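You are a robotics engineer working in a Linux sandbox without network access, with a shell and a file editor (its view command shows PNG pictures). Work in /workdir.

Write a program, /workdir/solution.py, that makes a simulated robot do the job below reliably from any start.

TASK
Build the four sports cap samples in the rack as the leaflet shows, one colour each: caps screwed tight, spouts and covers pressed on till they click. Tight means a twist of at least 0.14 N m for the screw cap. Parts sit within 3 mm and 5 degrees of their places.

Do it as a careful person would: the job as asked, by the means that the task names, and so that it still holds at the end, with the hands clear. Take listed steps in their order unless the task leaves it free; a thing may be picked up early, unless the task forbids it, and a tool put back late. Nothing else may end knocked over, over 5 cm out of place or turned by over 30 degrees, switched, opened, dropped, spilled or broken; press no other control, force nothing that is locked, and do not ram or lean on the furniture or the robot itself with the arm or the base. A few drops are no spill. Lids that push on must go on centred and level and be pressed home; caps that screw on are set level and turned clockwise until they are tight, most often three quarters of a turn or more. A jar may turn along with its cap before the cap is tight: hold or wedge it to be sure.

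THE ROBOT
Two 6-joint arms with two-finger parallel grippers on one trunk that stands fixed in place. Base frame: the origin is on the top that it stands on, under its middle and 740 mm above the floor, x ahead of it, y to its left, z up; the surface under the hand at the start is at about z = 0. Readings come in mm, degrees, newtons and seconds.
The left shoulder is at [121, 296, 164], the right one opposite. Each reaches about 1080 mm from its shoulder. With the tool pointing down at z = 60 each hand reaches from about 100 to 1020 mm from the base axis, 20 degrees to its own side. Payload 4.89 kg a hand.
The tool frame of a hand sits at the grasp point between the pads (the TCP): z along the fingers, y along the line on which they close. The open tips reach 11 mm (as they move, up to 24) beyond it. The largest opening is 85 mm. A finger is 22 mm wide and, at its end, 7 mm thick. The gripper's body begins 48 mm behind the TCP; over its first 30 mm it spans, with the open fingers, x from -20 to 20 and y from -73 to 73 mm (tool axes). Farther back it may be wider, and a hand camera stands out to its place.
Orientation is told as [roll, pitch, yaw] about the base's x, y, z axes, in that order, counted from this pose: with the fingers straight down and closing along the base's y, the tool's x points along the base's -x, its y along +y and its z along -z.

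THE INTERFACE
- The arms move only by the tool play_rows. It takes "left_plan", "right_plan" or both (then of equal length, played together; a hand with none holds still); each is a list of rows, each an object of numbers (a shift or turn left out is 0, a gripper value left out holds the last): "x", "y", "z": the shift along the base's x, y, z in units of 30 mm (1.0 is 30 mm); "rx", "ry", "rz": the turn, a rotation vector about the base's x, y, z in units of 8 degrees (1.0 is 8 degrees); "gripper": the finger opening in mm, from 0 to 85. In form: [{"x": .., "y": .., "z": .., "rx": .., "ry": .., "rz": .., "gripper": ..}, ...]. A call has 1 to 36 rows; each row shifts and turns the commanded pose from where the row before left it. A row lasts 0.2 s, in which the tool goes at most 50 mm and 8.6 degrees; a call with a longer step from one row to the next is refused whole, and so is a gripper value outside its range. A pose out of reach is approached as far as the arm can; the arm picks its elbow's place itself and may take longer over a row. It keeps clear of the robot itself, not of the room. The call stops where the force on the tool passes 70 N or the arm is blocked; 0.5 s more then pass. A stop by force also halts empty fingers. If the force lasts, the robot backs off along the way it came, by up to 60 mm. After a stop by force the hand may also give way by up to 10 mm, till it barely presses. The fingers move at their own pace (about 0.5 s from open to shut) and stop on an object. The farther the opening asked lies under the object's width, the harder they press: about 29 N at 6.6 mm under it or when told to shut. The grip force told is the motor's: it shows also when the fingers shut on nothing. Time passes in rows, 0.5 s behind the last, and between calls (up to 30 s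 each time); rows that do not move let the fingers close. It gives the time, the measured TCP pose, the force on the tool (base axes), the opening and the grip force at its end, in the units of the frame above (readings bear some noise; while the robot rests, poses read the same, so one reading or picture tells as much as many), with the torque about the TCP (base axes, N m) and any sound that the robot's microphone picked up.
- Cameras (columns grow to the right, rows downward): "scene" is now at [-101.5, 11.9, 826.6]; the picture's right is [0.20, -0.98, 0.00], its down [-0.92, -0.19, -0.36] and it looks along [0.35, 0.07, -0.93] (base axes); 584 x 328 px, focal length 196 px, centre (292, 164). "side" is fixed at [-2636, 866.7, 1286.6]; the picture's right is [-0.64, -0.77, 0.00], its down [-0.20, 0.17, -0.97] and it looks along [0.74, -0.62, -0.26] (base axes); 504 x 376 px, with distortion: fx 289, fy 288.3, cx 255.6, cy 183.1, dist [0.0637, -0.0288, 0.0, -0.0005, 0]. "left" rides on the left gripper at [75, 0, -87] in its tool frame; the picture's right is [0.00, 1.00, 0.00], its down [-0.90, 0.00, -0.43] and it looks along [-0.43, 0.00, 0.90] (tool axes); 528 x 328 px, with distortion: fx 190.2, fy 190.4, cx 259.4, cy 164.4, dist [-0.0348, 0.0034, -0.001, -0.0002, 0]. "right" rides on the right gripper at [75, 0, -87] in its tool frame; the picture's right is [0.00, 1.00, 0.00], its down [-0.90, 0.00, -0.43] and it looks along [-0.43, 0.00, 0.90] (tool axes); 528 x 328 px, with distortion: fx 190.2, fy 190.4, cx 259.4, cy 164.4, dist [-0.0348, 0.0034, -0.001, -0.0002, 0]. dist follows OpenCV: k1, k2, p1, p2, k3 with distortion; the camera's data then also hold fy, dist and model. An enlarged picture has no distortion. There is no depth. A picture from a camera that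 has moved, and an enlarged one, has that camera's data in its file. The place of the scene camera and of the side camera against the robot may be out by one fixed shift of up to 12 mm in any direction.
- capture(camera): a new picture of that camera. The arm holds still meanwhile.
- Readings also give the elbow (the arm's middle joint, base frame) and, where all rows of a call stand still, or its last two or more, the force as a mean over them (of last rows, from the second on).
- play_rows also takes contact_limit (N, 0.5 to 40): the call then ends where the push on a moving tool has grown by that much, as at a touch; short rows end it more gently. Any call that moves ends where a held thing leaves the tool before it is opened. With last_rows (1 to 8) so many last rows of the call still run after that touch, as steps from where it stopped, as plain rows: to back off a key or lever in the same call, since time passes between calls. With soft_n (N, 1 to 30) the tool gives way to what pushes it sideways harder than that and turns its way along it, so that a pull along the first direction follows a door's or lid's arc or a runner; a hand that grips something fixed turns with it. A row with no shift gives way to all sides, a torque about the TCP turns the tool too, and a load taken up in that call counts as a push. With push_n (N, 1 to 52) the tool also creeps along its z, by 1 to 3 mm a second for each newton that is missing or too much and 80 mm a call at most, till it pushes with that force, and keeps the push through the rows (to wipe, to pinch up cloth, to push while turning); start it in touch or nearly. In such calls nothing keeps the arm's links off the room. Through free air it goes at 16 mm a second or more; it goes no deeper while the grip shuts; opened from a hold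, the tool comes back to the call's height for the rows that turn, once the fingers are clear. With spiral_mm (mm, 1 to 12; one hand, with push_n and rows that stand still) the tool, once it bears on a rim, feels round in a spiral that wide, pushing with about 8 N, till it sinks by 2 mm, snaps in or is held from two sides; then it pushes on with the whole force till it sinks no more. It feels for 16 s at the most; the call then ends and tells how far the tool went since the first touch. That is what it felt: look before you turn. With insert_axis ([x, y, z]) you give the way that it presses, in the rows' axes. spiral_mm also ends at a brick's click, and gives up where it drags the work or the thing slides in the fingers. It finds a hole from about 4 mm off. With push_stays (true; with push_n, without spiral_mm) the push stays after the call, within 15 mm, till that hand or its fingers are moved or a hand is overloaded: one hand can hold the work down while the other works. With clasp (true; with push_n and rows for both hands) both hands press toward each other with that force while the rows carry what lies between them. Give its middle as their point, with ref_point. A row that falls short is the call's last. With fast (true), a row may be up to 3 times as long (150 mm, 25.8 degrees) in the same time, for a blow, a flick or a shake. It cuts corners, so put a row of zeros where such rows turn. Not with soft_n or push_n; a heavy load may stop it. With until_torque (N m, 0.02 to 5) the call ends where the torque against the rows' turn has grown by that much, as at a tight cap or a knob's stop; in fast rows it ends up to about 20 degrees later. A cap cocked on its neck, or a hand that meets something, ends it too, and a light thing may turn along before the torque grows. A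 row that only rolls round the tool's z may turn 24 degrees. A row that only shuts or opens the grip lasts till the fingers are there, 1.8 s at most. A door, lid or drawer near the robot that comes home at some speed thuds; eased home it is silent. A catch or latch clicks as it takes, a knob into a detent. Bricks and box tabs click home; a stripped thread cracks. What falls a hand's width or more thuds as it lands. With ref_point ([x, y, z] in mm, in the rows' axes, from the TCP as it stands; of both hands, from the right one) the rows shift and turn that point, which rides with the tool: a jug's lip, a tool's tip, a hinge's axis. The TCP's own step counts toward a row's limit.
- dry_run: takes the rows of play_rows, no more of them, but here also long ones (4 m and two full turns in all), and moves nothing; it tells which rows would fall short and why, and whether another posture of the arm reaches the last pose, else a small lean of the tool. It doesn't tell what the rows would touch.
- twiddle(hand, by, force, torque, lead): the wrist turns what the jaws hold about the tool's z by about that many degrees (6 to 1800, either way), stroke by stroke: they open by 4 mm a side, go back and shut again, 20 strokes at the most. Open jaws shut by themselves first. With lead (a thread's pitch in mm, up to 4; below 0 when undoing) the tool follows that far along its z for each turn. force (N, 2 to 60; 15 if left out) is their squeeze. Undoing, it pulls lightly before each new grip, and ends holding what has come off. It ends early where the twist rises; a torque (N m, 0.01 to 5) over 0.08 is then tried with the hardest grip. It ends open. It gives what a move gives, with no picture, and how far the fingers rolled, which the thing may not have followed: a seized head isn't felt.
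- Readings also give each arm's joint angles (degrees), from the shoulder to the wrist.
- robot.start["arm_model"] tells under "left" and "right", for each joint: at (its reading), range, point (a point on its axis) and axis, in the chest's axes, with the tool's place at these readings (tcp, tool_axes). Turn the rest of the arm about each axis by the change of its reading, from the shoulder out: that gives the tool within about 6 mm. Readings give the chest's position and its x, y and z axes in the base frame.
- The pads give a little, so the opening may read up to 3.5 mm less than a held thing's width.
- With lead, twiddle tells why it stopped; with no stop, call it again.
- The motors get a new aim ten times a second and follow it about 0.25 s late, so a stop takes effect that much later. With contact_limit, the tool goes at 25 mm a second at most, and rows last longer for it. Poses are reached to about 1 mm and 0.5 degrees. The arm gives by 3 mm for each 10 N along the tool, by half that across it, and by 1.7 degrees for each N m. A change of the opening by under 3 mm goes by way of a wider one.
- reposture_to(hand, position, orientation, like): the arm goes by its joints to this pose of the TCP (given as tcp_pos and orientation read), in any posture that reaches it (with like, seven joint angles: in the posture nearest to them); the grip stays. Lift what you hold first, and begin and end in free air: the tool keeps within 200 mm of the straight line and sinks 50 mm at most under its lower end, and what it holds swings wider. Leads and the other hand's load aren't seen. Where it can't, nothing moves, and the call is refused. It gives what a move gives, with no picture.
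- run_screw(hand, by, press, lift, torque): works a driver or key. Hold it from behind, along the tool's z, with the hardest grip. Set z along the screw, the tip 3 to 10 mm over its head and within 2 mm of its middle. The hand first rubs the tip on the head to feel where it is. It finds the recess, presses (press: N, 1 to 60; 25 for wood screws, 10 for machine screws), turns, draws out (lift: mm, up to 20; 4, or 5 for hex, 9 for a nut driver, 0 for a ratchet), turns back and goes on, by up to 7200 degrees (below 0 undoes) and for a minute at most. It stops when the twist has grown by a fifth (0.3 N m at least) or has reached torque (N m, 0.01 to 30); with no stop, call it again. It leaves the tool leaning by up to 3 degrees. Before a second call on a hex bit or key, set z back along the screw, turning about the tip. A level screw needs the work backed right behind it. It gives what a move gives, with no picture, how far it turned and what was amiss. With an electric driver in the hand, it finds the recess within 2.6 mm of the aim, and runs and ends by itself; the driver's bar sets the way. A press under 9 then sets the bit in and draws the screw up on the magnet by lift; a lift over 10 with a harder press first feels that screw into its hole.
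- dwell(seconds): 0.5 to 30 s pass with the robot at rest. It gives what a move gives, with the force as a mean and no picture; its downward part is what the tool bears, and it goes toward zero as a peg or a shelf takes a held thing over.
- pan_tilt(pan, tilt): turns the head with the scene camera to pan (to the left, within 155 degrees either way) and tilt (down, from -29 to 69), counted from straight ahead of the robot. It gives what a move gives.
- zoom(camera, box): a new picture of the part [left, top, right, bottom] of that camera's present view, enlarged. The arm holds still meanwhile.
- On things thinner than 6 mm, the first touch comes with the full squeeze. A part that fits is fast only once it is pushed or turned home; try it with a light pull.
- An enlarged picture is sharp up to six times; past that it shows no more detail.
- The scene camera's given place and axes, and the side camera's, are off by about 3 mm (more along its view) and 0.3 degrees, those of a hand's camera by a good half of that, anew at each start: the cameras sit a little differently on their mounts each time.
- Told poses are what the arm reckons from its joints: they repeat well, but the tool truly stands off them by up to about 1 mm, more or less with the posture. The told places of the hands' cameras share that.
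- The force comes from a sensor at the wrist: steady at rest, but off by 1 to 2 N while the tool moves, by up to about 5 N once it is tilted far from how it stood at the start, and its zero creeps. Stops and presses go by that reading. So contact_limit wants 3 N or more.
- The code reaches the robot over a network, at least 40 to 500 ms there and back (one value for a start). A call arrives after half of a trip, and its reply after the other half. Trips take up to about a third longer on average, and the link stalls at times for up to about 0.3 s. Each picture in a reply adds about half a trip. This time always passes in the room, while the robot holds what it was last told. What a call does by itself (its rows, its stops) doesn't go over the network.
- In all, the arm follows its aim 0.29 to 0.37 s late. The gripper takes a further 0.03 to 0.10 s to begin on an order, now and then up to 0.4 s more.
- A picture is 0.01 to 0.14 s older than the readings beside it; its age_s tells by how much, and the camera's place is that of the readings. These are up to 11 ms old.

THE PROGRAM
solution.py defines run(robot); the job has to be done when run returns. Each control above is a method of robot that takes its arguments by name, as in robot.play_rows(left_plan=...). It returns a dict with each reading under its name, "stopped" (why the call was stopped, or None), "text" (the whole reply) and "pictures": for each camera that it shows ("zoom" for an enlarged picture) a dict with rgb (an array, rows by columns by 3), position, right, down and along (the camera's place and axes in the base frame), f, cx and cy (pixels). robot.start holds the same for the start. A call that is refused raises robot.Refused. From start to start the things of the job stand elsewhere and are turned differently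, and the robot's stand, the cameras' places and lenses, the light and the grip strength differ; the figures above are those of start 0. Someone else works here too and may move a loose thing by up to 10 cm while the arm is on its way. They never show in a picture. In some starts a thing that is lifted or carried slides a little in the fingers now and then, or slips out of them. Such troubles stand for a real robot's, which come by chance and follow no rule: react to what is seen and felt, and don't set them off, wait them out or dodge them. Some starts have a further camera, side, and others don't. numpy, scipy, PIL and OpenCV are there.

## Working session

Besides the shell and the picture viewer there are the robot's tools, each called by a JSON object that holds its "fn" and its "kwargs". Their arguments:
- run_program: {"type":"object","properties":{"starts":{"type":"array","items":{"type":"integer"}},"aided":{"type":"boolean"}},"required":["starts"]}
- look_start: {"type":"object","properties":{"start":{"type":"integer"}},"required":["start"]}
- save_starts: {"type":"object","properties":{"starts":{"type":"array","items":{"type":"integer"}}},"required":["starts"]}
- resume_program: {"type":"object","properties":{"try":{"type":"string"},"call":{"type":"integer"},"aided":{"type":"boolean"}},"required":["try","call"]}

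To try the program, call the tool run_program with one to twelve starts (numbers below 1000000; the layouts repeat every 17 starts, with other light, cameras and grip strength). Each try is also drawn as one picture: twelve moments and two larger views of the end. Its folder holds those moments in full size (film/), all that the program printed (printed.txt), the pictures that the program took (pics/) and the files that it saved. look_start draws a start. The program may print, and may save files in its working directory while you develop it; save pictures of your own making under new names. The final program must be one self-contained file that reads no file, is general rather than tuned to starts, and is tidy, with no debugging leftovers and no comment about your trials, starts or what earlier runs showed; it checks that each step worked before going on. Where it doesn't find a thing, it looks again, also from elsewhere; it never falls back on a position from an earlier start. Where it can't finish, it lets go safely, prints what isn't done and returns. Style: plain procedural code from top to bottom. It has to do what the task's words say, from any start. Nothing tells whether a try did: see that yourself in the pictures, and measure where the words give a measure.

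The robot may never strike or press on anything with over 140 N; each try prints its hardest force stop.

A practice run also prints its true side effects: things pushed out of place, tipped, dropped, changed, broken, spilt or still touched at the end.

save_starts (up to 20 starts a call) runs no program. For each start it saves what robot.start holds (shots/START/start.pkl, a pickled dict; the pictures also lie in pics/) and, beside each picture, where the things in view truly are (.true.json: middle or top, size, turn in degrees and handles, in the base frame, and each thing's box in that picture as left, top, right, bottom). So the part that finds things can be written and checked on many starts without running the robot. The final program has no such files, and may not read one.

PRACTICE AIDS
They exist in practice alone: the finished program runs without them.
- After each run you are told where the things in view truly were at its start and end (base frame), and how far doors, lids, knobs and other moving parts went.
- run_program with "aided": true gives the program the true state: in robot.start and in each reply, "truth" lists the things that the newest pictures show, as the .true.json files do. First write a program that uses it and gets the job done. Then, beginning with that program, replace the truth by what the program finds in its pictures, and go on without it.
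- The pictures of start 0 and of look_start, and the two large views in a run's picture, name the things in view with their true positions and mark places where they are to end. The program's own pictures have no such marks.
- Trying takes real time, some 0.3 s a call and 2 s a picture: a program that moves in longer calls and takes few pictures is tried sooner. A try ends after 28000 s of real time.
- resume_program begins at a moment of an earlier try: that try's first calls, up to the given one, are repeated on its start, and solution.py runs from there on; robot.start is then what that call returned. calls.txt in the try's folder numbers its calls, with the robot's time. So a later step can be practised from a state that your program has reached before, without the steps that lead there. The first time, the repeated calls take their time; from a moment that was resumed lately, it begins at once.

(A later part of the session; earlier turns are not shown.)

```bash
cd /workdir; cat src/40_find.py src/45_look.py
```

```text
# ---------------------------------------------------------------- finding things

def open_labels(picture, sought=None):
    """The picture's colour labels, with -1 where it shows the robot or a known thing other than the sought one."""
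    width, height = picture["size"]
    coarse = np.stack(np.meshgrid(np.arange(1.5, width, 4), np.arange(1.5, height, 4)), -1)
    points = at_height(picture, coarse.reshape(-1, 2), 0.0)
    known = hidden(picture["eye"], points, picture["robot"])
    known |= ((points - picture["eye"]) @ picture["axes"][:, 2] < 0) | (box_gap(points, BENCH) > 0)
    if sample_capsules():
        known |= hidden(picture["eye"], points, beads(sample_capsules())[:2])
    for centre, axes, half in (box for name, box in state["boxes"].items() if name != sought):
        start, rays = (picture["eye"] - centre) @ axes, (points - picture["eye"]) @ axes + 1e-9
        ends = (np.array([-half - 2, half + 2])[:, None] - start) / rays
        known |= np.maximum(ends.min(0).max(1), 0) < np.minimum(ends.max(0).min(1), 1)
    known = cv2.resize(known.reshape(coarse.shape[:2]).astype(np.uint8), (int(width), int(height)),
                       interpolation=cv2.INTER_NEAREST)
    return np.where(known, -1, picture["label"])


def label_at(picture, labels, points):
    pixels = project(picture, points)
    return np.where(in_frame(picture, pixels, 0), sample(labels, pixels), -1)


def match_patches(pictures, sought, z, patches, count):
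    """The places (x, y, yaw) at which a pattern best fits the bench, seen from above at height z.

    Patches are (x, y, half length, half width, weight), with a weight above 0 for a thing, below 0 for bare bench.
    """
    low, high = BENCH[0] - BENCH[2], BENCH[0] + BENCH[2]
    xs, ys = np.arange(low[0], high[0], 4.0), np.arange(low[1], high[1], 4.0)
    cells = np.stack(np.meshgrid(xs, ys, [z], indexing="ij"), -1)[:, :, 0]
    labels = np.array([label_at(picture, open_labels(picture, sought), cells) for picture in pictures])
    evidence = np.where((labels == 0).any(0), -1, (labels > 0).any(0)).astype(np.float32)
    reach = int(max(np.hypot(abs(p[0]) + p[2], abs(p[1]) + p[3]) for p in patches) / 4) + 1
    offsets = 4.0 * np.stack(np.meshgrid(*[np.arange(-reach, reach + 1)] * 2, indexing="ij"), -1)
    found = []
    for yaw in range(0, 360, 3):
        local = offsets @ rot(UP, yaw)[:2, :2]
        masks = [(np.abs(local - patch[:2]) <= patch[2:4]).all(2) for patch in patches]
        kernel = sum(patch[4] * mask / mask.sum() for patch, mask in zip(patches, masks))
        score = cv2.filter2D(evidence, -1, kernel.astype(np.float32), borderType=cv2.BORDER_CONSTANT)
        i, j = np.unravel_index(np.argmax(score), score.shape)
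        found.append((float(score[i, j]), np.array([xs[i], ys[j], yaw])))
    places = []
    for score, place in sorted(found, key=lambda entry: -entry[0]):
        if score > 0.55 * sum(abs(patch[4]) for patch in patches) and len(places) < count and all(
                np.hypot(*(place - old)[:2]) > 40 or abs((place[2] - old[2] + 180) % 360 - 180) > 30 for old in places):
            places.append(place)
    return places


def island(length, width):
    """The pattern of a block with bare bench around it."""
    x, y = length / 2, width / 2
    return [(0, 0, x, y, 1)] + [patch for side in (-1, 1) for patch in
                                ((0, side * (y + 8), x, 7, -0.3), (side * (x + 8), 0, 7, y, -0.2))]


def find_leaflet(pictures):
    """The leaflet is known by its lower edge, from which it leans back."""
    half = LEAFLET_SIZE[1] / 2
    pattern = [(30, 0, 30, half, 1), (-12, 0, 12, half, -0.5)] + [
        (10, side * (half + 16), 14, 14, -0.3) for side in (-1, 1)]
    for place in match_patches(pictures, "leaflet", 0.0, pattern, 1):
        axes = rot(UP, place[2]) @ rot([0, 1, 0], LEAFLET_LEAN)
        state["boxes"]["leaflet"] = np.r_[place[:2], 0] + axes @ (LEAFLET_SIZE * [0.45, 0, 0.5]), axes, LEAFLET_SIZE / 2


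def fit_rack(pictures, guess, spread):
    return fit_edges(lambda rack: [(picture, *rack_edges(rack)) for picture in pictures], guess, spread, 3)


def set_rack(rack):
    state["rack"] = rack
    state["boxes"]["rack"] = box_at(rack, RACK_SIZE)


def colour_at(pictures, points):
    """The label that most of these points have, or None."""
    labels = np.concatenate([label_at(picture, picture["label"], points)[
        ~hidden(picture["eye"], points, picture["robot"])] for picture in pictures])
    return tuple(SHADES)[np.bincount(labels[labels >= 0]).argmax()] if (labels >= 0).sum() > 3 else None


def find_rack(pictures):
    """Find the rack, and from its tags the hole of each colour."""
    fits = [fit_rack(pictures, place, (14, 14, 4))
            for place in match_patches(pictures, "rack", RACK_SIZE[2], island(*RACK_SIZE[:2]), 6)]
    for rack, met in sorted(fits, key=lambda fit: -fit[1]):
        tags = [colour_at(pictures, stroke(on_rack(rack, x - 15, TAG_SIDE, RACK_SIZE[2]),
                                           on_rack(rack, x + 15, TAG_SIDE, RACK_SIZE[2]), 9)[0]) for x in HOLES]
        if met > 0.3 and set(tags) == set(COLOURS):
            state["holes"] = dict(zip(tags, HOLES))
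            set_rack(rack)
            return


def slot_pose(cradle, x):
    """Foot and axis of a preform in the cradle."""
    return on_rack(cradle, x, -length_of("preform") / 2, CRADLE_HEIGHT), heading(cradle[2] + 90)


def fit_cradle(pictures, guess, slots, spread):
    def model(cradle):
        return [(picture, *edges) for picture in pictures for edges in
                [outline_edges(cradle, CRADLE_SIZE)] +
                [part_edges("preform", *slot_pose(cradle, x), picture["eye"]) for x in slots]]
    return fit_edges(model, guess, spread, 3)


def find_cradle(pictures):
    """Find the cradle and the colour of the preform in each of its slots."""
    slots = list(state["slots"].values()) or SLOTS
    fits = [fit_cradle(pictures, place, slots, (12, 12, 5))
            for place in match_patches(pictures, "cradle", 8.0, island(*CRADLE_SIZE[:2]), 4)]
    for cradle, met in sorted(fits, key=lambda fit: -fit[1]):
        found = {}
        # An empty slot looks grey too, so of two slots with one colour that with the clearer outline counts.
        for x in sorted(slots, key=lambda x: fit_cradle(pictures, cradle, [x], (1, 1, 0.5))[1]):
            foot, axis = slot_pose(cradle, x)
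            colour = colour_at(pictures, stroke(foot + 15 * axis, foot + 65 * axis, 9)[0])
            if colour in (state["slots"] or COLOURS):
                found[colour] = x
        if met > 0.2 and len(found) > len(slots) / 2:
            state["slots"] = found
            set_cradle(cradle)
            return


def set_cradle(cradle):
    state["cradle"] = cradle
    state["boxes"]["cradle"] = box_at(cradle, CRADLE_SIZE + [6, 8, 38])
    for colour, x in state["slots"].items():
        state["loose"][colour, "preform"] = slot_pose(cradle, x)


def outline_score(picture, labels, colour, kind, feet, axis):
    """For each foot: how well the part's outline has its colour inside and the bench outside, from 0 to 1."""
    heights, radii = np.array(PROFILE[kind], float).T
    angles = np.linspace(0, 2 * np.pi, 24, endpoint=False)[:, None]
    sight = unit(feet + axis * heights[-1] / 2 - picture["eye"])[:, None]
    across = unit(np.cross(sight, [0.6, 0.8, 0.0]))
    outward = np.cos(angles) * across + np.sin(angles) * np.cross(sight, across)
    lift = (outward @ axis)[..., None]
    corner = np.argmax(heights * lift + radii * np.sqrt(1.0001 - lift ** 2), 2)[..., None]
    rim = feet[:, None] + heights[corner] * axis + radii[corner] * unit(outward - lift * axis)
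    score = np.zeros(len(feet))
    for margin in (0.5 + 0.5 * picture["eye"][2] / picture["f"]) * np.array([1, 2, 3.5]):
        inner, outer = (label_at(picture, labels, rim + side * margin * outward) for side in (-1, 1))
        wrong, right = (inner == 0) | (outer == colour), (inner == colour) & (outer == 0)
        score += np.where(wrong, 0, np.where(right, 1, 0.45)).mean(1) / 3
    return score


def resting_poses(kind):
    """The ways in which a part can rest on the bench: the height of its middle and the axes it may have."""
    if kind == "preform":
        return [(14.3, [unit(heading(yaw) + 0.08 * UP) for yaw in range(0, 360, 4)])]
    around = [heading(yaw) for yaw in range(0, 360, 15)]
    on_its_neck = [(14.0, [unit(axis - 0.7 * UP) for axis in around])] if kind == "cap" else []
    return [(length_of(kind) / 2, [UP]), (length_of(kind) / 2, [-UP]), (radius_of(kind), around)] + on_its_neck


def fit_part(picture, kind, foot, axis, spread=(3, 3, 6)):
    """Shift and turn a resting part onto its edges. Gives its foot and axis, and the share of edges met."""
    def pose(values):
        turned = rot(UP, values[2]) @ axis
        return foot + np.r_[values[:2], 0] + (axis - turned) * length_of(kind) / 2, turned

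    values, met = fit_edges(lambda v: [(picture, *part_edges(kind, *pose(v), picture["eye"]))], np.zeros(3), spread, 2)
    return *pose(values), met


def top_fits(picture, kind, foot, axis):
    """+1 if a standing part's top looks right (a dark bore in caps and spouts, none in covers), -1 if not."""
    top = foot + length_of(kind) * axis
    middle, ring = (project(picture, circle(top, heading(0), heading(90), r, 16)[0]) for r in (1.2, 7.5))
    if axis[2] < 0.9 or not in_frame(picture, ring).all():
        return 0
    middle, ring = sample(picture["light"], middle), sample(picture["light"], ring)
    if kind == "cover":
        return 1 if min(middle.min(), ring.min()) > 0.7 * np.median(ring) else -1
    return 1 if np.median(middle) < 0.7 * np.median(ring) else -1


def find_parts(pictures, colour):
    """The parts of one colour that the pictures show on the bench, as {kind: (foot, axis)}."""
    index, guesses = tuple(SHADES).index(colour), []
    for picture in pictures:
        labels = open_labels(picture)
        scale = picture["f"] / picture["eye"][2]
        depth = ndimage.distance_transform_edt(ndimage.binary_fill_holes(labels == index)) / scale
        cores, count = ndimage.label((depth > 5) & (depth > ndimage.maximum_filter(depth, int(8 * scale) + 1) - 3))
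        for pixels in (np.argwhere(cores == i + 1)[:, ::-1] for i in range(count)):
            span = np.linalg.norm(np.ptp(pixels, axis=0)) / scale
            pixels = pixels[::1 + len(pixels) // 150]
            for kind in KINDS[:1] if 40 < span < 120 else KINDS[1:] if span <= 40 else ():
                for z, axes in resting_poses(kind):
                    feet = [at_height(picture, pixels, z) - axis * length_of(kind) / 2 for axis in axes]
                    scores = np.array([outline_score(picture, labels, index, kind, *pose) for pose in zip(feet, axes)])
                    i, j = np.unravel_index(np.argmax(scores), scores.shape)
                    if scores[i, j] > 0.55:
                        foot, axis, met = fit_part(picture, kind, feet[i][j], axes[i])
                        guesses.append((scores[i, j] + met + 0.3 * top_fits(picture, kind, foot, axis), kind, foot, axis))
    found, taken = {}, []
    for score, kind, foot, axis in sorted(guesses, key=lambda guess: -guess[0]):
        middle = middle_of(kind, (foot, axis))
        if score > 1.15 and kind not in found and all(np.hypot(*(middle - place)[:2]) > 20 for place in taken):
            found[kind] = foot, axis
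            taken.append(middle)
    return found
# ---------------------------------------------------------------- looking

def zoom(hand, box):
    must(slide(hand, aim_of(hand)[0]))
    return prepare(hand, order("zoom", camera=hand, box=[float(edge) for edge in box])["pictures"]["zoom"])


def look(hand, points, margin):
    """An enlarged picture of these points, with a margin in mm around them."""
    lens = state["robot"].start["pictures"][hand]
    size = np.array(np.shape(lens["rgb"])[1::-1], float)
    eye, axes = camera_at(*pose_of(hand), state["mount"][hand])
    seen = (np.atleast_2d(points) - eye) @ axes
    depth = np.maximum(seen[:, 2:], 30)
    low, high = ((lens["cx"], lens["cy"]) + lens["f"] * (seen[:, :2] + side * margin) / depth for side in (-1, 1))
    low, high = np.clip(low.min(0), 0, size), np.clip(high.max(0), 0, size)
    half = size / 2 * np.clip(((high - low) / size).max(), 0.2, 0.9)
    middle = np.clip((low + high) / 2, half + 1, size - half - 1)
    return zoom(hand, np.r_[middle - half, middle + half])


def behind(picture, capsules=()):
    """The picture with the held part and these capsules added to what hides things in it."""
    capsules = list(capsules) + (part_capsules(state["held"]["kind"], *held_pose()) if state["held"] else [])
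    if not capsules:
        return picture
    return {**picture, "robot": tuple(np.concatenate(pair) for pair in zip(picture["robot"], beads(capsules)))}


def view_from(hand, point, height, yaws):
    """Bring a hand over a point, fingers down, at one of these yaws or as near to it as there is room."""
    ways = [(tool_axes(yaw), np.r_[point[:2], height] + shift, 3 * np.linalg.norm(shift)) for yaw in yaws
            for shift in [0 * UP] + [60 * heading(angle) for angle in range(0, 360, 60)]]
    axes, stops, costs = (np.array(column) for column in zip(*ways))
    best = choose(hand, axes, stops[:, None], 85, load=load_of(hand), costs=costs)
    if best:
        go_to(hand, best[2], 85)
    return best is not None


def view_with_any_hand(point, height, turn):
    """Bring a hand over a point, turned by about this much from how it stands. Gives the hand, or None."""
    for hand in sorted(HANDS, key=is_parked):
        if view_from(hand, point, height, azimuth(-pose_of(hand)[1][:, 0]) + turn + np.arange(-90, 91, 30)):
            return hand
    return None


def missing_parts():
    held = state["held"] and (state["held"]["colour"], state["held"]["kind"])
    return [(colour, kind) for kind in KINDS for colour in COLOURS
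            if (colour, kind) not in [*state["loose"], *state["built"], held]]


def note_parts(pictures):
    """Note the missing parts that these pictures show at places where no other part is known to be."""
    missing = missing_parts()
    known = [middle_of(kind, pose) for (_, kind), pose in state["loose"].items()]
    for colour in [colour for colour in COLOURS if colour in dict(missing)]:
        for kind, pose in find_parts(pictures, colour).items():
            if (colour, kind) in missing and all(np.linalg.norm(middle_of(kind, pose) - at) > 16 for at in known):
                state["loose"][colour, kind] = pose
                if kind == "preform":
                    state["slots"].pop(colour, None)


def survey():
    """Look over the whole bench, and once more from other places if something is still missing."""
    pictures = []
    for places in SURVEYS:
        for hand, x, y, yaw in places:
            posture = inverse(hand, [x, y, SURVEY_HEIGHT], tool_axes(yaw), 1)[0]
            if can_swing_to(hand, posture[0]):
                go_to(hand, posture, 85)
                pictures.append(behind(zoom(hand, SURVEY_BOX)))
        if "leaflet" not in state["boxes"]:
            find_leaflet(pictures)
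        if "rack" not in state["boxes"]:
            find_rack(pictures)
        if state["slots"] or "cradle" not in state["boxes"]:
            find_cradle(pictures)
        note_parts(pictures)
        if len(state["boxes"]) == 3 and not missing_parts():
            break
    if "rack" not in state["boxes"] or "leaflet" not in state["boxes"]:
        raise Trouble("the rack or the leaflet is not to be seen")
    state["floor"] = TRAVEL_FLOOR


def lose_rack():
    del state["boxes"]["rack"]
    raise Trouble("the rack is not where it was")


def calibrate(hand):
    """Fit the camera's seat on the hand together with the rack's place, from views at different turns."""
    pictures = []
    for turn in (90, 180, 270, 0):
        centre = on_rack(state["rack"], 0, 0, RACK_SIZE[2])
        if len(pictures) < 3 and view_from(hand, centre, 220, state["rack"][2] + turn + np.array([-15, 0, 15])):
            pictures.append(behind(look(hand, centre, 100), sample_capsules()))

    def model(values):
        seats = [dict(zip(("eye", "axes"), camera_at(*picture["tool"], values[3:]))) for picture in pictures]
        return [({**picture, **seat}, *rack_edges(values[:3])) for picture, seat in zip(pictures, seats)]

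    values = np.r_[state["rack"], state["mount"][hand]]
    if len(pictures) > 1:
        # A camera that sits off its told place shifts the rack in each view by an offset that turns with the hand.
        places = np.array([fit_rack([picture], state["rack"], (9, 9, 2))[0] for picture in pictures])
        rows = np.concatenate([np.c_[np.eye(2), -picture["tool"][1][:2, :2]] for picture in pictures])
        x, y, *offset = np.linalg.lstsq(rows, places[:, :2].ravel(), rcond=None)[0]
        spread = (7, 7, 2, 2, 2, 3, 0.3, 0.3, 0.3)
        guesses = [np.r_[x, y, places[:, 2].mean(), values[3:5] + offset, values[5:]], values]
        fits = [fit_edges(model, fit_edges(model, guess, spread, 3)[0], spread) for guess in guesses]
        values, met = max(fits, key=lambda fit: fit[1])
        print('calibrate', hand, len(pictures), (values[3:] - state["mount"][hand]).round(2), round(met, 2))  #DEV
        if met < 0.55:
            lose_rack()
    set_rack(values[:3])
    state["mount"][hand] = values[3:]
    state["calibrated"].add(hand)


def check_rack(picture):
    """Follow the rack's small shifts."""
    rack, met = fit_rack([behind(picture, sample_capsules())], state["rack"], (6, 6, 2))
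    print('  rack', (rack - state["rack"]).round(1), round(met, 2), end='')  #DEV
    if met < 0.4:
        lose_rack()
    set_rack(rack)


def fit_sample(picture, colour, kind, rise=0.5):
    """A sample's axis and the height of its uppermost part's foot, or None if that part is not of this kind."""
    pivot, picture = hole_of(colour, PIVOT), behind(picture)

    def model(values):
        axis = unit(np.r_[values[:2], 70.0])
        foot = pivot + (SEAT[kind] + values[2] - PIVOT) * axis
        points, directions, visible = part_edges(kind, foot, axis, picture["eye"])
        return [(picture, points, directions, visible & (points[:, 2] > 70))]

    values, met = fit_edges(model, np.zeros(3), (5.5, 5.5, rise), 2 if rise < 2 else 3)
    print('  sample', values.round(1), round(met, 2), end='')  #DEV
    return (unit(np.r_[values[:2], 70.0]), SEAT[kind] + values[2]) if met > 0.53 else None


def see_sample(hand, colour, kind):
    picture = look(hand, [hole_of(colour, RACK_SIZE[2]), hole_of(colour, SEAT[kind] + length_of(kind))], 35)
    check_rack(picture)
    return fit_sample(picture, colour, kind, 5)


def check_held(picture):
    """Measure how the part sits in the fingers. Gives how far it has slid; no end, if it cannot be made out."""
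    held, (tcp, axes) = state["held"], picture["tool"]
    height = GRIP_HEIGHT[held["kind"]]

    def pose(values):
        axis = rot([0, 1, 0], values[2]) @ held["axis"]
        return held["foot"] + [values[0], values[3], values[1]] + height * (held["axis"] - axis), axis

    def model(values):
        foot, axis = pose(values)
        return [(picture, *part_edges(held["kind"], tcp + axes @ foot, axes @ axis, picture["eye"]))]

    def worth(fit):
        return fit[1] - 0.015 * np.linalg.norm(fit[0][:3])

    fits = [fit_edges(model, np.zeros(4), (1, 1, 1, 0.5), search) for search in (0, 3)]
    if max(map(worth, fits)) < 0.72:
        fits += [fit_edges(model, (x, z, turn, 0), (2.5, 2.5, 4, 0.5), 3)
                 for x in (-5, 0, 5) for z in (-5, 0, 5) for turn in (-8, 0, 8)]
    values, met = max(fits, key=worth)
    print('  held', values.round(1), round(met, 2), len(fits), end='')  #DEV
    if met < 0.45:
        return np.inf
    held["foot"], held["axis"] = pose(values)
    return np.linalg.norm(values[:3] * [1, 1, 0.5])
```

```bash
cd /workdir; cat src/50_carry.py
```

```text
# ---------------------------------------------------------------- picking up and setting down

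def lean_of(axis_in_hand):
    """The tilt of the hand at which a part held along this axis stands upright."""
    return -np.degrees(np.arctan2(axis_in_hand[..., 0], -axis_in_hand[..., 2]))


def resting_tilt(axis_in_hand, steepest=50):
    """The tilt at which a held part is put down, and whether it then stands: it does if the hand can lean so far."""
    lean = lean_of(axis_in_hand)
    if abs(axis_in_hand[1]) > 0.7:
        return 0.0, False
    return (lean, True) if abs(lean) < steepest else (lean - 90 * np.sign(lean), False)


def grasp_point(kind, pose, axes, offset=0.0):
    """Where the TCP goes so that the pads take the part deeply and miss the bench, now and when it is put down."""
    grip = pose[0] + GRIP_HEIGHT[kind] * pose[1]
    tilt, stands = resting_tilt(pose[1] @ axes, 72 if kind == "preform" else 50)
    height = GRIP_HEIGHT[kind] if stands else GRIP_WIDTH[kind] / 2
    depths = [(z - 3 - (9 + abs(offset)) * np.sqrt(1.0001 - cosine ** 2)) / cosine
              for z, cosine in ((grip[2], -axes[2, 2]), (height, np.cos(np.radians(tilt))))]
    return grip - (finger_reach(GRIP_WIDTH[kind]) - min(*depths, 12)) * axes[:, 2] + offset * axes[:, 0]


def plan_pick(hand, colour, kind, pose, most, cramped=False):
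    """The best grasp with at most this angle to the part's axis, or None.

    Gives (effort, hand, hover posture, tool axes, offset, opening). A cramped part may be taken crosswise, off the
    middle of the pads and with less room. After troubles, chance varies the choice.
    """
    any_way = abs(pose[1][2]) > 0.7 or (cramped and kind != "preform")
    yaws = azimuth(pose[1]) + np.arange(0, 360, (15 if cramped else 10) if any_way else 180)
    tilts = (0, 20, 30, 40, 45) if kind == "preform" else (0, 15, 30, 45)
    tools = [tool_axes(yaw, tilt) for yaw in yaws for tilt in sorted({*tilts, *np.negative(tilts)})]
    grasps = [(axes, offset) for axes in tools for offset in ((-7, 0, 7) if cramped else (0,))
              if cramped or abs(lean_of(pose[1] @ axes)) < most]
    if not grasps:
        return None
    axes, offsets = (np.array(column) for column in zip(*grasps))
    if cramped:
        costs = 5 * np.abs(offsets) + 300 * (1 + axes[:, 2, 2]) + 200 * np.abs(np.sin(2 * np.arcsin(0.999 * axes[:, :, 1] @ pose[1])))
    else:
        costs = 5 * np.abs(np.abs(lean_of(pose[1] @ axes)) - 48 * (kind == "preform"))
    costs += state["random"].uniform(0, 40 * state["troubles"], len(costs))
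    points = np.array([grasp_point(kind, pose, *grasp) for grasp in grasps])
    back = axes[:, :, 2] * ((hover_height(axes) - points[:, 2]) / axes[:, 2, 2])[:, None]
    stops = np.stack([points + share * back for share in (1, 0.7, 0.45, 0.2, 0)], 1)
    skip = [(colour, kind)]
    if kind == "preform" and colour in state["slots"]:
        skip += ["cradle"] + [(name, kind) for name in state["slots"]]
    opening = GRIP_WIDTH[kind] + (11 if cramped else 19)
    best = choose(hand, axes, stops, opening, skip, costs=costs, least=-2 if cramped else 2)
    return best and (best[0], hand, best[2], *grasps[best[1]], opening)


def plan_place(hand, kind, hold, foot, tilt, yaws, skip=(), turning=False):
    """The best hover posture over the place where a held part's foot is to be, as (effort, posture), or None."""
    load = part_capsules(kind, *hold)
    axes = np.array([tool_axes(yaw, tilt) for yaw in yaws])
    goal = foot - axes @ hold[0]
    lift = UP * (hover_height(axes, load) - goal[:, 2])[:, None]
    away = -45 * axes[:, :, 2]
    stops = np.stack([goal + lift - 20 * axes[:, :, 0] * (abs(tilt) < 20), goal + lift, goal + lift / 2, goal,
                      goal + away, goal + away + lift / 2, goal + away * [1, 1, 0] + lift], 1)
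    best = choose(hand, axes, stops, GRIP_WIDTH[kind] + 12, skip, turning=turning)
    return best and (best[0], best[2])


def locate(hand, colour, kind):
    """Look closely at where a part is thought to be. Gives its pose, or None if it is not there any more."""
    foot, axis = state["loose"].pop((colour, kind))
    middle = state["last_seen"] = middle_of(kind, (foot, axis))
    if kind == "preform" and colour in state["slots"]:
        picture = look(hand, middle, 85)
        cradle, met = fit_cradle([picture], state["cradle"], state["slots"].values(), (6, 6, 2))
        *pose, part_met = fit_part(picture, kind, *slot_pose(cradle, state["slots"][colour]), (2, 2, 1))
        print('  cradle', (cradle - state["cradle"]).round(1), round(met, 2), round(part_met, 2), end='')  #DEV
        if part_met > 0.25 and colour_at([picture], stroke(middle - 30 * axis, middle + 20 * axis, 15)[0]) == colour:
            set_cradle(cradle)
            state["loose"][colour, kind] = tuple(pose)
    else:
        pose = find_parts([look(hand, middle, 15 + length_of(kind) * 0.7)], colour).get(kind)
        if pose:
            print('  part', pose[0].round(), (pose[0] - foot).round(1), round(pose[1][2], 1), end='')  #DEV
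            state["loose"][colour, kind] = pose
    return state["loose"].get((colour, kind))


def is_holding(hand, kind):
    return -4.5 < opening_of(hand) - GRIP_WIDTH[kind] < 2.5


def pick(colour, kind, hand, posture, axes, offset, opening):
    """Look at a part from above, take it and lift it."""
    before = state["loose"][colour, kind]
    go_to(hand, posture, opening)
    pose = locate(hand, colour, kind)
    if not pose or np.linalg.norm(pose[0] - before[0]) > 8 or pose[1] @ before[1] < 0.98:
        raise Trouble("it is not where it was")
    if abs(pose[1][2]) < 0.7:
        axes = rot(UP, azimuth(pose[1]) - azimuth(before[1])) @ axes
    hover, grasp = aim_of(hand)[0], grasp_point(kind, pose, axes, offset)
    must(slide(hand, grasp + axes[:, 2] * 45 / axes[2, 2], axes))
    stop = slide(hand, grasp, step=5, rest=1, contact_limit=7)
    if not stop:
        tcp, axes = pose_of(hand)
        set_grip(hand, 0)
        print('  width', opening_of(hand), 'lean', round(float(lean_of(pose[1] @ axes))), offset, opening, end='')  #DEV
    if stop or not is_holding(hand, kind):
        set_grip(hand, opening)
        must(slide(hand, hover))
        raise Trouble("the fingers did not get it")
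    foot, axis = state["loose"].pop((colour, kind))
    if kind == "preform":
        state["slots"].pop(colour, None)
    # The pads centre the part, and turn it along or across them.
    grip, axis = (foot + GRIP_HEIGHT[kind] * axis - tcp) @ axes * [1, 0, 1], axis @ axes
    axis = unit(axis * ([0, 1, 0] if abs(axis[1]) > 0.7 else [1, 0, 1]))
    state["held"] = {"hand": hand, "colour": colour, "kind": kind, "foot": grip - GRIP_HEIGHT[kind] * axis,
                     "axis": axis, "tries": 0}
    lifted = grasp + 4 * UP, aim_of(hand)[1]
    must(follow(hand, [lifted] + line(lifted, hover, lifted[1])))
    raise_hand(hand)


def tool_for(foot, axis, axes):
    """The tool pose, turned the least from these axes, that brings the held part to this foot and axis."""
    axes = Rotation.align_vectors(axis, axes @ state["held"]["axis"])[0].as_matrix() @ axes
    return foot - axes @ state["held"]["foot"], axes


def let_go(hand, kind):
    """Open the fingers, draw them back and rise."""
    state["last_seen"], state["held"] = held_pose()[0], None
    set_grip(hand, GRIP_WIDTH[kind] + 12)
    tcp, axes = aim_of(hand)
    must(slide(hand, tcp - 45 * axes[:, 2], step=15))
    raise_hand(hand)


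def free_spots():
    """Places on the bench with room around them, the roomiest and most central first."""
    spots = np.array([(x, y, 15.0) for x in range(180, 560, 30) for y in range(-330, 331, 30)])
    scene = scene_for(HANDS[0], 0, parked=True)
    room = np.min([capsule_gaps(spots, scene["capsules"]).min(1)] + [box_gap(spots, box) for box in scene["boxes"]], 0)
    rank = 4 * np.minimum(room, 90) - np.linalg.norm(spots - on_rack(state["rack"], 0), axis=1) / 4
    return [spots[i] * [1, 1, 0] for i in np.argsort(-rank) if room[i] > 45]


def plan_set_down(hand):
    """A free spot from which the held part can be taken further, as (hover posture, foot, axis)."""
    held = state["held"]
    colour, kind = held["colour"], held["kind"]
    tilt, upright = resting_tilt(held["axis"], 0 if kind == "preform" else 50)
    for spot in free_spots()[:40]:
        for yaws in [range(0, 360, 10)] if upright else [[yaw] for yaw in range(0, 360, 45)]:
            axis = UP if upright else tool_axes(yaws[0], tilt) @ held["axis"]
            foot = spot if upright else spot + radius_of(kind) * UP - GRIP_HEIGHT[kind] * axis
            plan = plan_place(hand, kind, (held["foot"], held["axis"]), foot, tilt, yaws)
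            if plan and (plan_step(colour, kind, (foot, axis)) if upright or kind == "preform"
                         else plan_pick(hand, colour, kind, (foot, axis), 50)):
                return plan[1], foot, axis
    raise Trouble("there is no free spot to put it down")


def set_down(hand):
    """Put the held part on the bench, upright if the grasp allows."""
    held = state["held"]
    posture, foot, axis = plan_set_down(hand)
    go_to(hand, posture)
    goal = foot - aim_of(hand)[1] @ held["foot"]
    must(slide(hand, [goal[0], goal[1], aim_of(hand)[0][2]]))
    must(slide(hand, goal + 15 * UP))
    slide(hand, goal - 4 * UP, step=1.5, contact_limit=4)
    state["loose"][held["colour"], held["kind"]] = foot, axis
    state["aim"][hand] = None
    let_go(hand, held["kind"])
```

```bash
cd /workdir; cat src/60_build.py
```

```text
# ---------------------------------------------------------------- building the samples

def mounting_foot(colour, kind):
    """Where the fingers bring a part's foot. They leave a preform a little high, to miss the rack."""
    return hole_of(colour, SEAT[kind] + 12 * (kind == "preform"))


def plan_mount(hand, colour, kind, hold):
    return plan_place(hand, kind, hold, mounting_foot(colour, kind), lean_of(hold[1]),
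                      state["rack"][2] + np.arange(0, 360, 10), [colour, "rack"] if kind == "preform" else [colour], kind == "cap")


def plan_step(colour, kind, pose):
    """The best grasp with which the same hand can also mount the part, or None."""
    ways = []
    for hand in HANDS:
        grasp = plan_pick(hand, colour, kind, pose, 72 if kind == "preform" else 2)
        if grasp:
            axes = grasp[3]
            place = plan_mount(hand, colour, kind, ((pose[0] - grasp_point(kind, pose, axes)) @ axes, pose[1] @ axes))
            if place:
                ways.append((grasp[0] + place[0], *grasp[1:]))
    return min(ways, key=lambda way: way[0], default=None)


def bring_to(hand, colour, axis, height):
    """From above, bring the held part's foot to this height on the sample's axis."""
    tcp, axes = tool_for(hole_of(colour, PIVOT) + (height - PIVOT) * axis, axis, aim_of(hand)[1])
    must(slide(hand, [tcp[0], tcp[1], aim_of(hand)[0][2]], axes))
    must(slide(hand, tcp + 8 * axis))
    settle_at(hand, tcp, axes)


def sink(hand, axis, height, force):
    """Lower the held part's foot along the axis to this height, or till it meets this force. Gives its height."""
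    stop = slide(hand, aim_of(hand)[0] + (height - held_pose()[0][2]) * axis, step=1.2, rest=1, contact_limit=force)
    print('  foot', held_pose()[0][2].round(1), (stop or '')[:8], reading(hand, 'ft_force'), state["sounds"], end='')  #DEV
    if not is_holding(hand, state["held"]["kind"]):
        raise Trouble("it slipped out of the fingers")
    return held_pose()[0][2]


def insert(hand, colour):
    """Lower a preform into its hole. Where it catches on the rim, lift it and give way to the rim's push."""
    heights, radii = np.array(PROFILE["preform"][:5]).T
    free = reading(hand, "ft_force")
    for _ in range(7):
        before = pose_of(hand)[0]
        depth = RACK_SIZE[2] - sink(hand, UP, mounting_foot(colour, "preform")[2], 12)
        if not 1.5 < depth < 14:
            break
        push = (pose_of(hand)[0] - before + 0.15 * (reading(hand, "ft_force") - free)) * [1, 1, 0]
        must(slide(hand, aim_of(hand)[0] + 2 * UP + (HOLE_RADIUS - np.interp(depth, heights, radii)) * unit(push), rest=1))
    if depth < 10:
        raise Trouble("it did not enter the hole")


def stand_upright(hand, colour, height):
    """Bring the sample, held by its uppermost part, to the middle of its hole, with no load on it."""
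    must(slide(hand, *tool_for(hole_of(colour, height), UP, aim_of(hand)[1]), step=3, rest=1))


def press_on(hand, colour, kind, axis):
    """Press a spout or a cover on till it clicks."""
    state["sounds"] = ""
    height = sink(hand, axis, SEAT[kind] - 5, 16)
    if "snap" not in state["sounds"] and height < SEAT[kind] + 5:
        height = sink(hand, axis, SEAT[kind] - 9, 25)
    if "snap" not in state["sounds"] and height > SEAT[kind] + 0.7:
        raise Trouble("it did not click")
    stand_upright(hand, colour, height + 0.5)


def plan_stroke(hand, colour, lean):
    """The axis to which the sample is tipped, and the angles from and to which the hand can turn the cap there."""
    pivot, now, turns, ways = hole_of(colour, PIVOT), joints_of(hand), np.arange(-345, 346, 5), []

    def room_at(axis, opening):
        joints = inverse(hand, *tool_for(pivot + (SEAT["cap"] - PIVOT) * axis, axis, aim_of(hand)[1]), np.sign(now[4]))
        joints = now + (joints - now + 180) % 360 - 180 + np.outer(turns, [0, 0, 0, 0, 0, CLOCKWISE[hand]])
        return clearance(hand, joints, opening, scene_for(hand, 0, [colour]))

    runs = ndimage.label((room_at(UP, GRIP_WIDTH["cap"] + 9) > 1) | (turns == 0))[0]
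    for side in (-1, 1):
        axis = rot(side * heading(state["rack"][2] + 90), lean) @ UP
        room = room_at(axis, GRIP_WIDTH["cap"])
        for span in ndimage.find_objects(ndimage.label((runs == runs[turns == 0]) & (room > 1))[0]):
            first, last = turns[span][[0, -1]]
            first = 0 if first <= 0 <= last - 120 else first
            worth = last - first + 6 * min(room[span].min(), 10) + 12 * (side != state["side"]) + 150 * (first == 0)
            ways.append((worth, side, axis, first, last))
    if not ways:
        raise Trouble("there is no room to turn it")
    _, state["side"], axis, first, last = max(ways, key=lambda way: way[0])
    return axis, first, last


def expect_part(hand, colour, kind):
    """Count a part as held where the open fingers would take it from above."""
    foot = np.array([0, 0, finger_reach(GRIP_WIDTH[kind]) + 3])
    state["held"] = {"hand": hand, "colour": colour, "kind": kind, "foot": foot, "axis": -UP, "tries": 0}


def close_on(hand, kind):
    set_grip(hand, 0)
    if not is_holding(hand, kind):
        let_go(hand, kind)
        raise Trouble("the fingers did not get it")


def regrip(hand, colour, height, angle):
    """Let go of the cap, roll the wrist clockwise by this angle and take the cap again."""
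    set_grip(hand, GRIP_WIDTH["cap"] + 9)
    expect_part(hand, colour, "cap")
    tcp, axes = tool_for(hole_of(colour, height), UP, aim_of(hand)[1])
    poses = [(tcp, rot(UP, -turn) @ axes) for turn in np.linspace(0, angle, int(abs(angle) / 20) + 2)]
    must(follow(hand, line(aim_of(hand), tcp, axes) + poses + poses[-1:]))
    close_on(hand, "cap")


def turn_cap(hand, colour, height, axis, angle):
    """Turn the cap with the sample tipped hard against its hole, so that the preform cannot spin along.

    Gives whether the twist rose to the limit, and the angle turned.
    """
    pivot = hole_of(colour, PIVOT)
    axes = tool_for(pivot, axis, aim_of(hand)[1])[1]

    def pose(turn):
        pressed = height - min(PITCH * turn / 360, max(height - SEAT["cap"], 0)) - 2.4
        return tool_for(pivot + (pressed - PIVOT) * axis, axis, rot(axis, -turn) @ axes)

    must(slide(hand, *pose(0), step=2.5, rest=1))
    start = joints_of(hand)[5]
    print('\n  wedge', reading(hand, 'ft_force'), angle, 'j6', start, end=' ')  #DEV
    stop = follow(hand, [pose(turn) for turn in np.arange(0, angle + 1, 6)], until_torque=TIGHT)
    turned = abs(joints_of(hand)[5] - start)
    print('->', reading(hand, 'ft_force'), round(turned), 'h', round(height, 1), round(PIVOT + np.linalg.norm(held_pose()[0] - pivot), 1), (stop or '')[30:45], end='')  #DEV
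    stand_upright(hand, colour, max(height - PITCH * turned / 360, SEAT["cap"]))
    return "torque" in (stop or ""), turned


def screw_on(hand, colour, height):
    """Turn the cap stroke by stroke, till it is right down and has twice in a row resisted the full twist."""
    resisted, total = 0, 0
    while total < 2400:
        axis, first, last = plan_stroke(hand, colour, np.interp(total, (700, 1600), (6, 8)))
        if first:
            regrip(hand, colour, height, first)
        risen, turned = turn_cap(hand, colour, height, axis, last - first)
        turned = max(turned, 60 if risen else 25)
        total, height = total + turned, max(height - PITCH * turned / 360, SEAT["cap"])
        resisted = resisted + 1 if risen and height < SEAT["cap"] + 1 else 0
        if resisted == 2:
            return
    raise Trouble("it did not get tight")


def fasten(hand, colour, kind, axis):
    """Put the held part home from just over its seat, let go and see that it is there."""
    if kind == "preform":
        insert(hand, colour)
    elif kind == "cap":
        height = sink(hand, axis, SEAT[kind] - 2, 9)
        if height > SEAT[kind] + 8:
            raise Trouble("it did not go over the neck")
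        try:
            screw_on(hand, colour, max(height, SEAT[kind]))
        except Trouble:
            if state["held"]:
                let_go(hand, kind)
            raise
    else:
        press_on(hand, colour, kind, axis)
    let_go(hand, kind)
    seen = see_sample(hand, colour, kind)
    if not seen or abs(seen[1] - SEAT[kind]) > 2.5 or (kind == KINDS[-1] and seen[0][2] < np.cos(np.radians(1.6))):
        raise Trouble("it is not seen upright on its seat")
    state["built"].append((colour, kind))


def mount(hand, colour, kind):
    """Hover over the sample, measure the held part, the rack and the sample, and put the part on."""
    held = state["held"]
    held["tries"] += 1
    if kind == "preform":
        well_held = resting_tilt(held["axis"], 72)[1]
    else:
        well_held = resting_tilt(held["axis"], 8)[1] and abs(held["foot"][0]) < 4
    plan = well_held and held["tries"] < 3 and plan_mount(hand, colour, kind, (held["foot"], held["axis"]))
    if not plan:
        set_down(hand)
        return
    go_to(hand, plan[1])
    foot, axis = held_pose()
    picture = look(hand, [foot, foot + length_of(kind) * axis, hole_of(colour, RACK_SIZE[2])], 24)
    if kind != "preform" and check_held(picture) > 2.5:
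        set_down(hand)
        raise Trouble("it had slid in the fingers")
    check_rack(picture)
    if kind == "preform":
        axis, top = UP, RACK_SIZE[2] + 2
    else:
        below = KINDS[KINDS.index(kind) - 1]
        seen = fit_sample(picture, colour, below)
        if not seen:
            raise Trouble("the sample is not to be seen")
        axis, top = seen[0], SEAT[below] + length_of(below)
    bring_to(hand, colour, axis, top + 3)
    fasten(hand, colour, kind, axis)


def retake(colour, kind):
    """If a part is on its sample but not known to be fast, take it there and fasten it. Gives whether it is there."""
    hand = view_with_any_hand(hole_of(colour, 0), 185, 120)
    if hand and hand not in state["calibrated"]:
        calibrate(hand)
        return retake(colour, kind)
    seen = hand and see_sample(hand, colour, kind)
    if seen and kind == "preform":
        state["built"].append((colour, kind))
    elif seen:
        expect_part(hand, colour, kind)
        plan = plan_mount(hand, colour, kind, (state["held"]["foot"], -UP))
        if not plan:
            raise Trouble("there is no room to take it again")
        set_grip(hand, GRIP_WIDTH[kind] + 14)
        go_to(hand, plan[1])
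        bring_to(hand, colour, *seen)
        close_on(hand, kind)
        fasten(hand, colour, kind, seen[0])
    return bool(seen)


def fetch(colour, kind):
    """Take a part so that it can be mounted, or else move it or turn it over so that this will be possible."""
    pose = state["loose"][colour, kind]
    way = plan_step(colour, kind, pose)
    for cramped in (False, True):
        way = way or min(filter(None, (plan_pick(hand, colour, kind, pose, 140, cramped) for hand in HANDS)),
                         key=lambda way: way[0], default=None)
    if not way:
        state["last_seen"] = middle_of(kind, state["loose"].pop((colour, kind)))
        raise Trouble("no hand can reach it")
    if way[1] not in state["calibrated"]:
        calibrate(way[1])
    pick(colour, kind, *way[1:])


def search(colour, kind):
    """Look for a part where it was last, then at one patch of the bench after another, and check each find closely."""
    near = state["last_seen"] * [1, 1, 0]
    if np.linalg.norm(near - hole_of(colour, 0)) < 60 and retake(colour, kind):
        return
    patches = sorted((np.array([x, y, 0.0]) for x in (120, 330, 540) for y in range(-440, 441, 220)),
                     key=lambda patch: np.linalg.norm(patch - near))
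    for i, point in enumerate([near, near] + patches):
        if i == 8 or (i == 2 and kind == "preform"):
            survey()
        if (colour, kind) not in state["loose"]:
            hand = view_with_any_hand(point, 300, 180 * (i == 1) + 90 * state["troubles"])
            note_parts([look(hand, point, 170)] if hand else [])
        if (colour, kind) in state["loose"]:
            hand = view_with_any_hand(middle_of(kind, state["loose"][colour, kind]), 185, 0)
            if not hand or locate(hand, colour, kind):
                return
    state["troubles"] += 2
    raise Trouble("it is not to be found")


def recover():
    """After a trouble: note whether the part is still held, and bring both hands up."""
    state["aim"].clear()
    held = state["held"]
    if held and not is_holding(held["hand"], held["kind"]):
        state["last_seen"], state["held"] = held_pose()[0], None
    for hand in HANDS:
        raise_hand(hand)


def attempt(name, step, *arguments):
    """Do one step. Gives whether it went without trouble."""
    try:
        if state["troubled"]:
            recover()
        step(*arguments)
        state["troubled"] = False
    except Trouble as trouble:
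        print()  #DEV
        print(f"{name}: {trouble}")
        state["troubled"] = True
        state["troubles"] += 1
    return not state["troubled"]


def next_step(colour, kind):
    """Do what the present state asks for to bring this part nearer to its seat."""
    held = state["held"]
    if "rack" not in state["boxes"] or state["floor"] > TRAVEL_FLOOR:
        survey()
    elif held and (held["colour"], held["kind"]) != (colour, kind):
        set_down(held["hand"])
    elif held:
        mount(held["hand"], colour, kind)
    elif (colour, kind) in state["loose"]:
        fetch(colour, kind)
    else:
        search(colour, kind)


def lateness(colour, kind):
    """Within a step the easy parts go first, but the inner preforms before the outer ones, which would be in
    their way, and a sample that would hem in a shoulder goes last."""
    way = (colour, kind) in state["loose"] and plan_step(colour, kind, state["loose"][colour, kind])
    outer = kind == "preform" and abs(state["holes"][colour]) == max(HOLES)
    return (way[0] if way else 1000) + 2000 * outer + 2000 * any(hems_in(hand, colour) for hand in HANDS)


def build(colour, kind):
    """Get one part onto its sample. After any trouble, go on from what is seen and felt."""
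    print('\n==', colour, kind, state["readings"]["clock"], end='')  #DEV
    state["note"] = colour, kind  #DEV
    for _ in range(50):
        if (colour, kind) in state["built"] or state["troubles"] > 14:
            break
        attempt(f"{colour} {kind}", next_step, colour, kind)
    state["troubles"] = 0


def build_all():
    """Follow the leaflet: all preforms, then all caps, then all spouts, then all covers."""
    colours = list(COLOURS)
    for kind in KINDS:
        waiting = [colour for colour in colours if (colour, kind) not in state["built"]]
        while waiting:
            colour = min(waiting, key=lambda name: lateness(name, kind))
            waiting.remove(colour)
            build(colour, kind)
        colours = [colour for colour in colours if (colour, kind) in state["built"]]


def begin():
    for hand in HANDS:
        must(slide(hand, np.r_[pose_of(hand)[0][:2], 380], step=45))
    survey()


def finish():
    """Put down what is still held and take both arms away."""
    if state["held"]:
        set_down(state["held"]["hand"])
    for hand in HANDS:
        if not is_parked(hand):
            travel(hand, parking(hand))


def run(robot):
    state.update(robot=robot, readings=robot.start, aim={}, sounds="", floor=280, mount={}, calibrated=set(),
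                 boxes={}, loose={}, slots={}, built=[], held=None, side=1, last_seen=BENCH[0], troubled=False,
                 troubles=0, random=np.random.default_rng(1))
    for hand in HANDS:
        (tcp, axes), lens = pose_of(hand), robot.start["pictures"][hand]
        turn = Rotation.from_matrix(axes.T @ np.array([lens["right"], lens["down"], lens["along"]]).T)
        state["mount"][hand] = np.r_[(lens["position"] - tcp) @ axes, turn.as_rotvec(degrees=True)]

    if any(attempt("survey", begin) for _ in range(3)):
        print('missing', missing_parts(), end='')  #DEV
        build_all()
    any(attempt("clearing the hands", finish) for _ in range(3))

    left_over = [f"{colour} {kind}" for colour in COLOURS for kind in KINDS if (colour, kind) not in state["built"]]
    print()  #DEV
    print("Not done: " + ", ".join(left_over) if left_over else "All four samples are built.")
```

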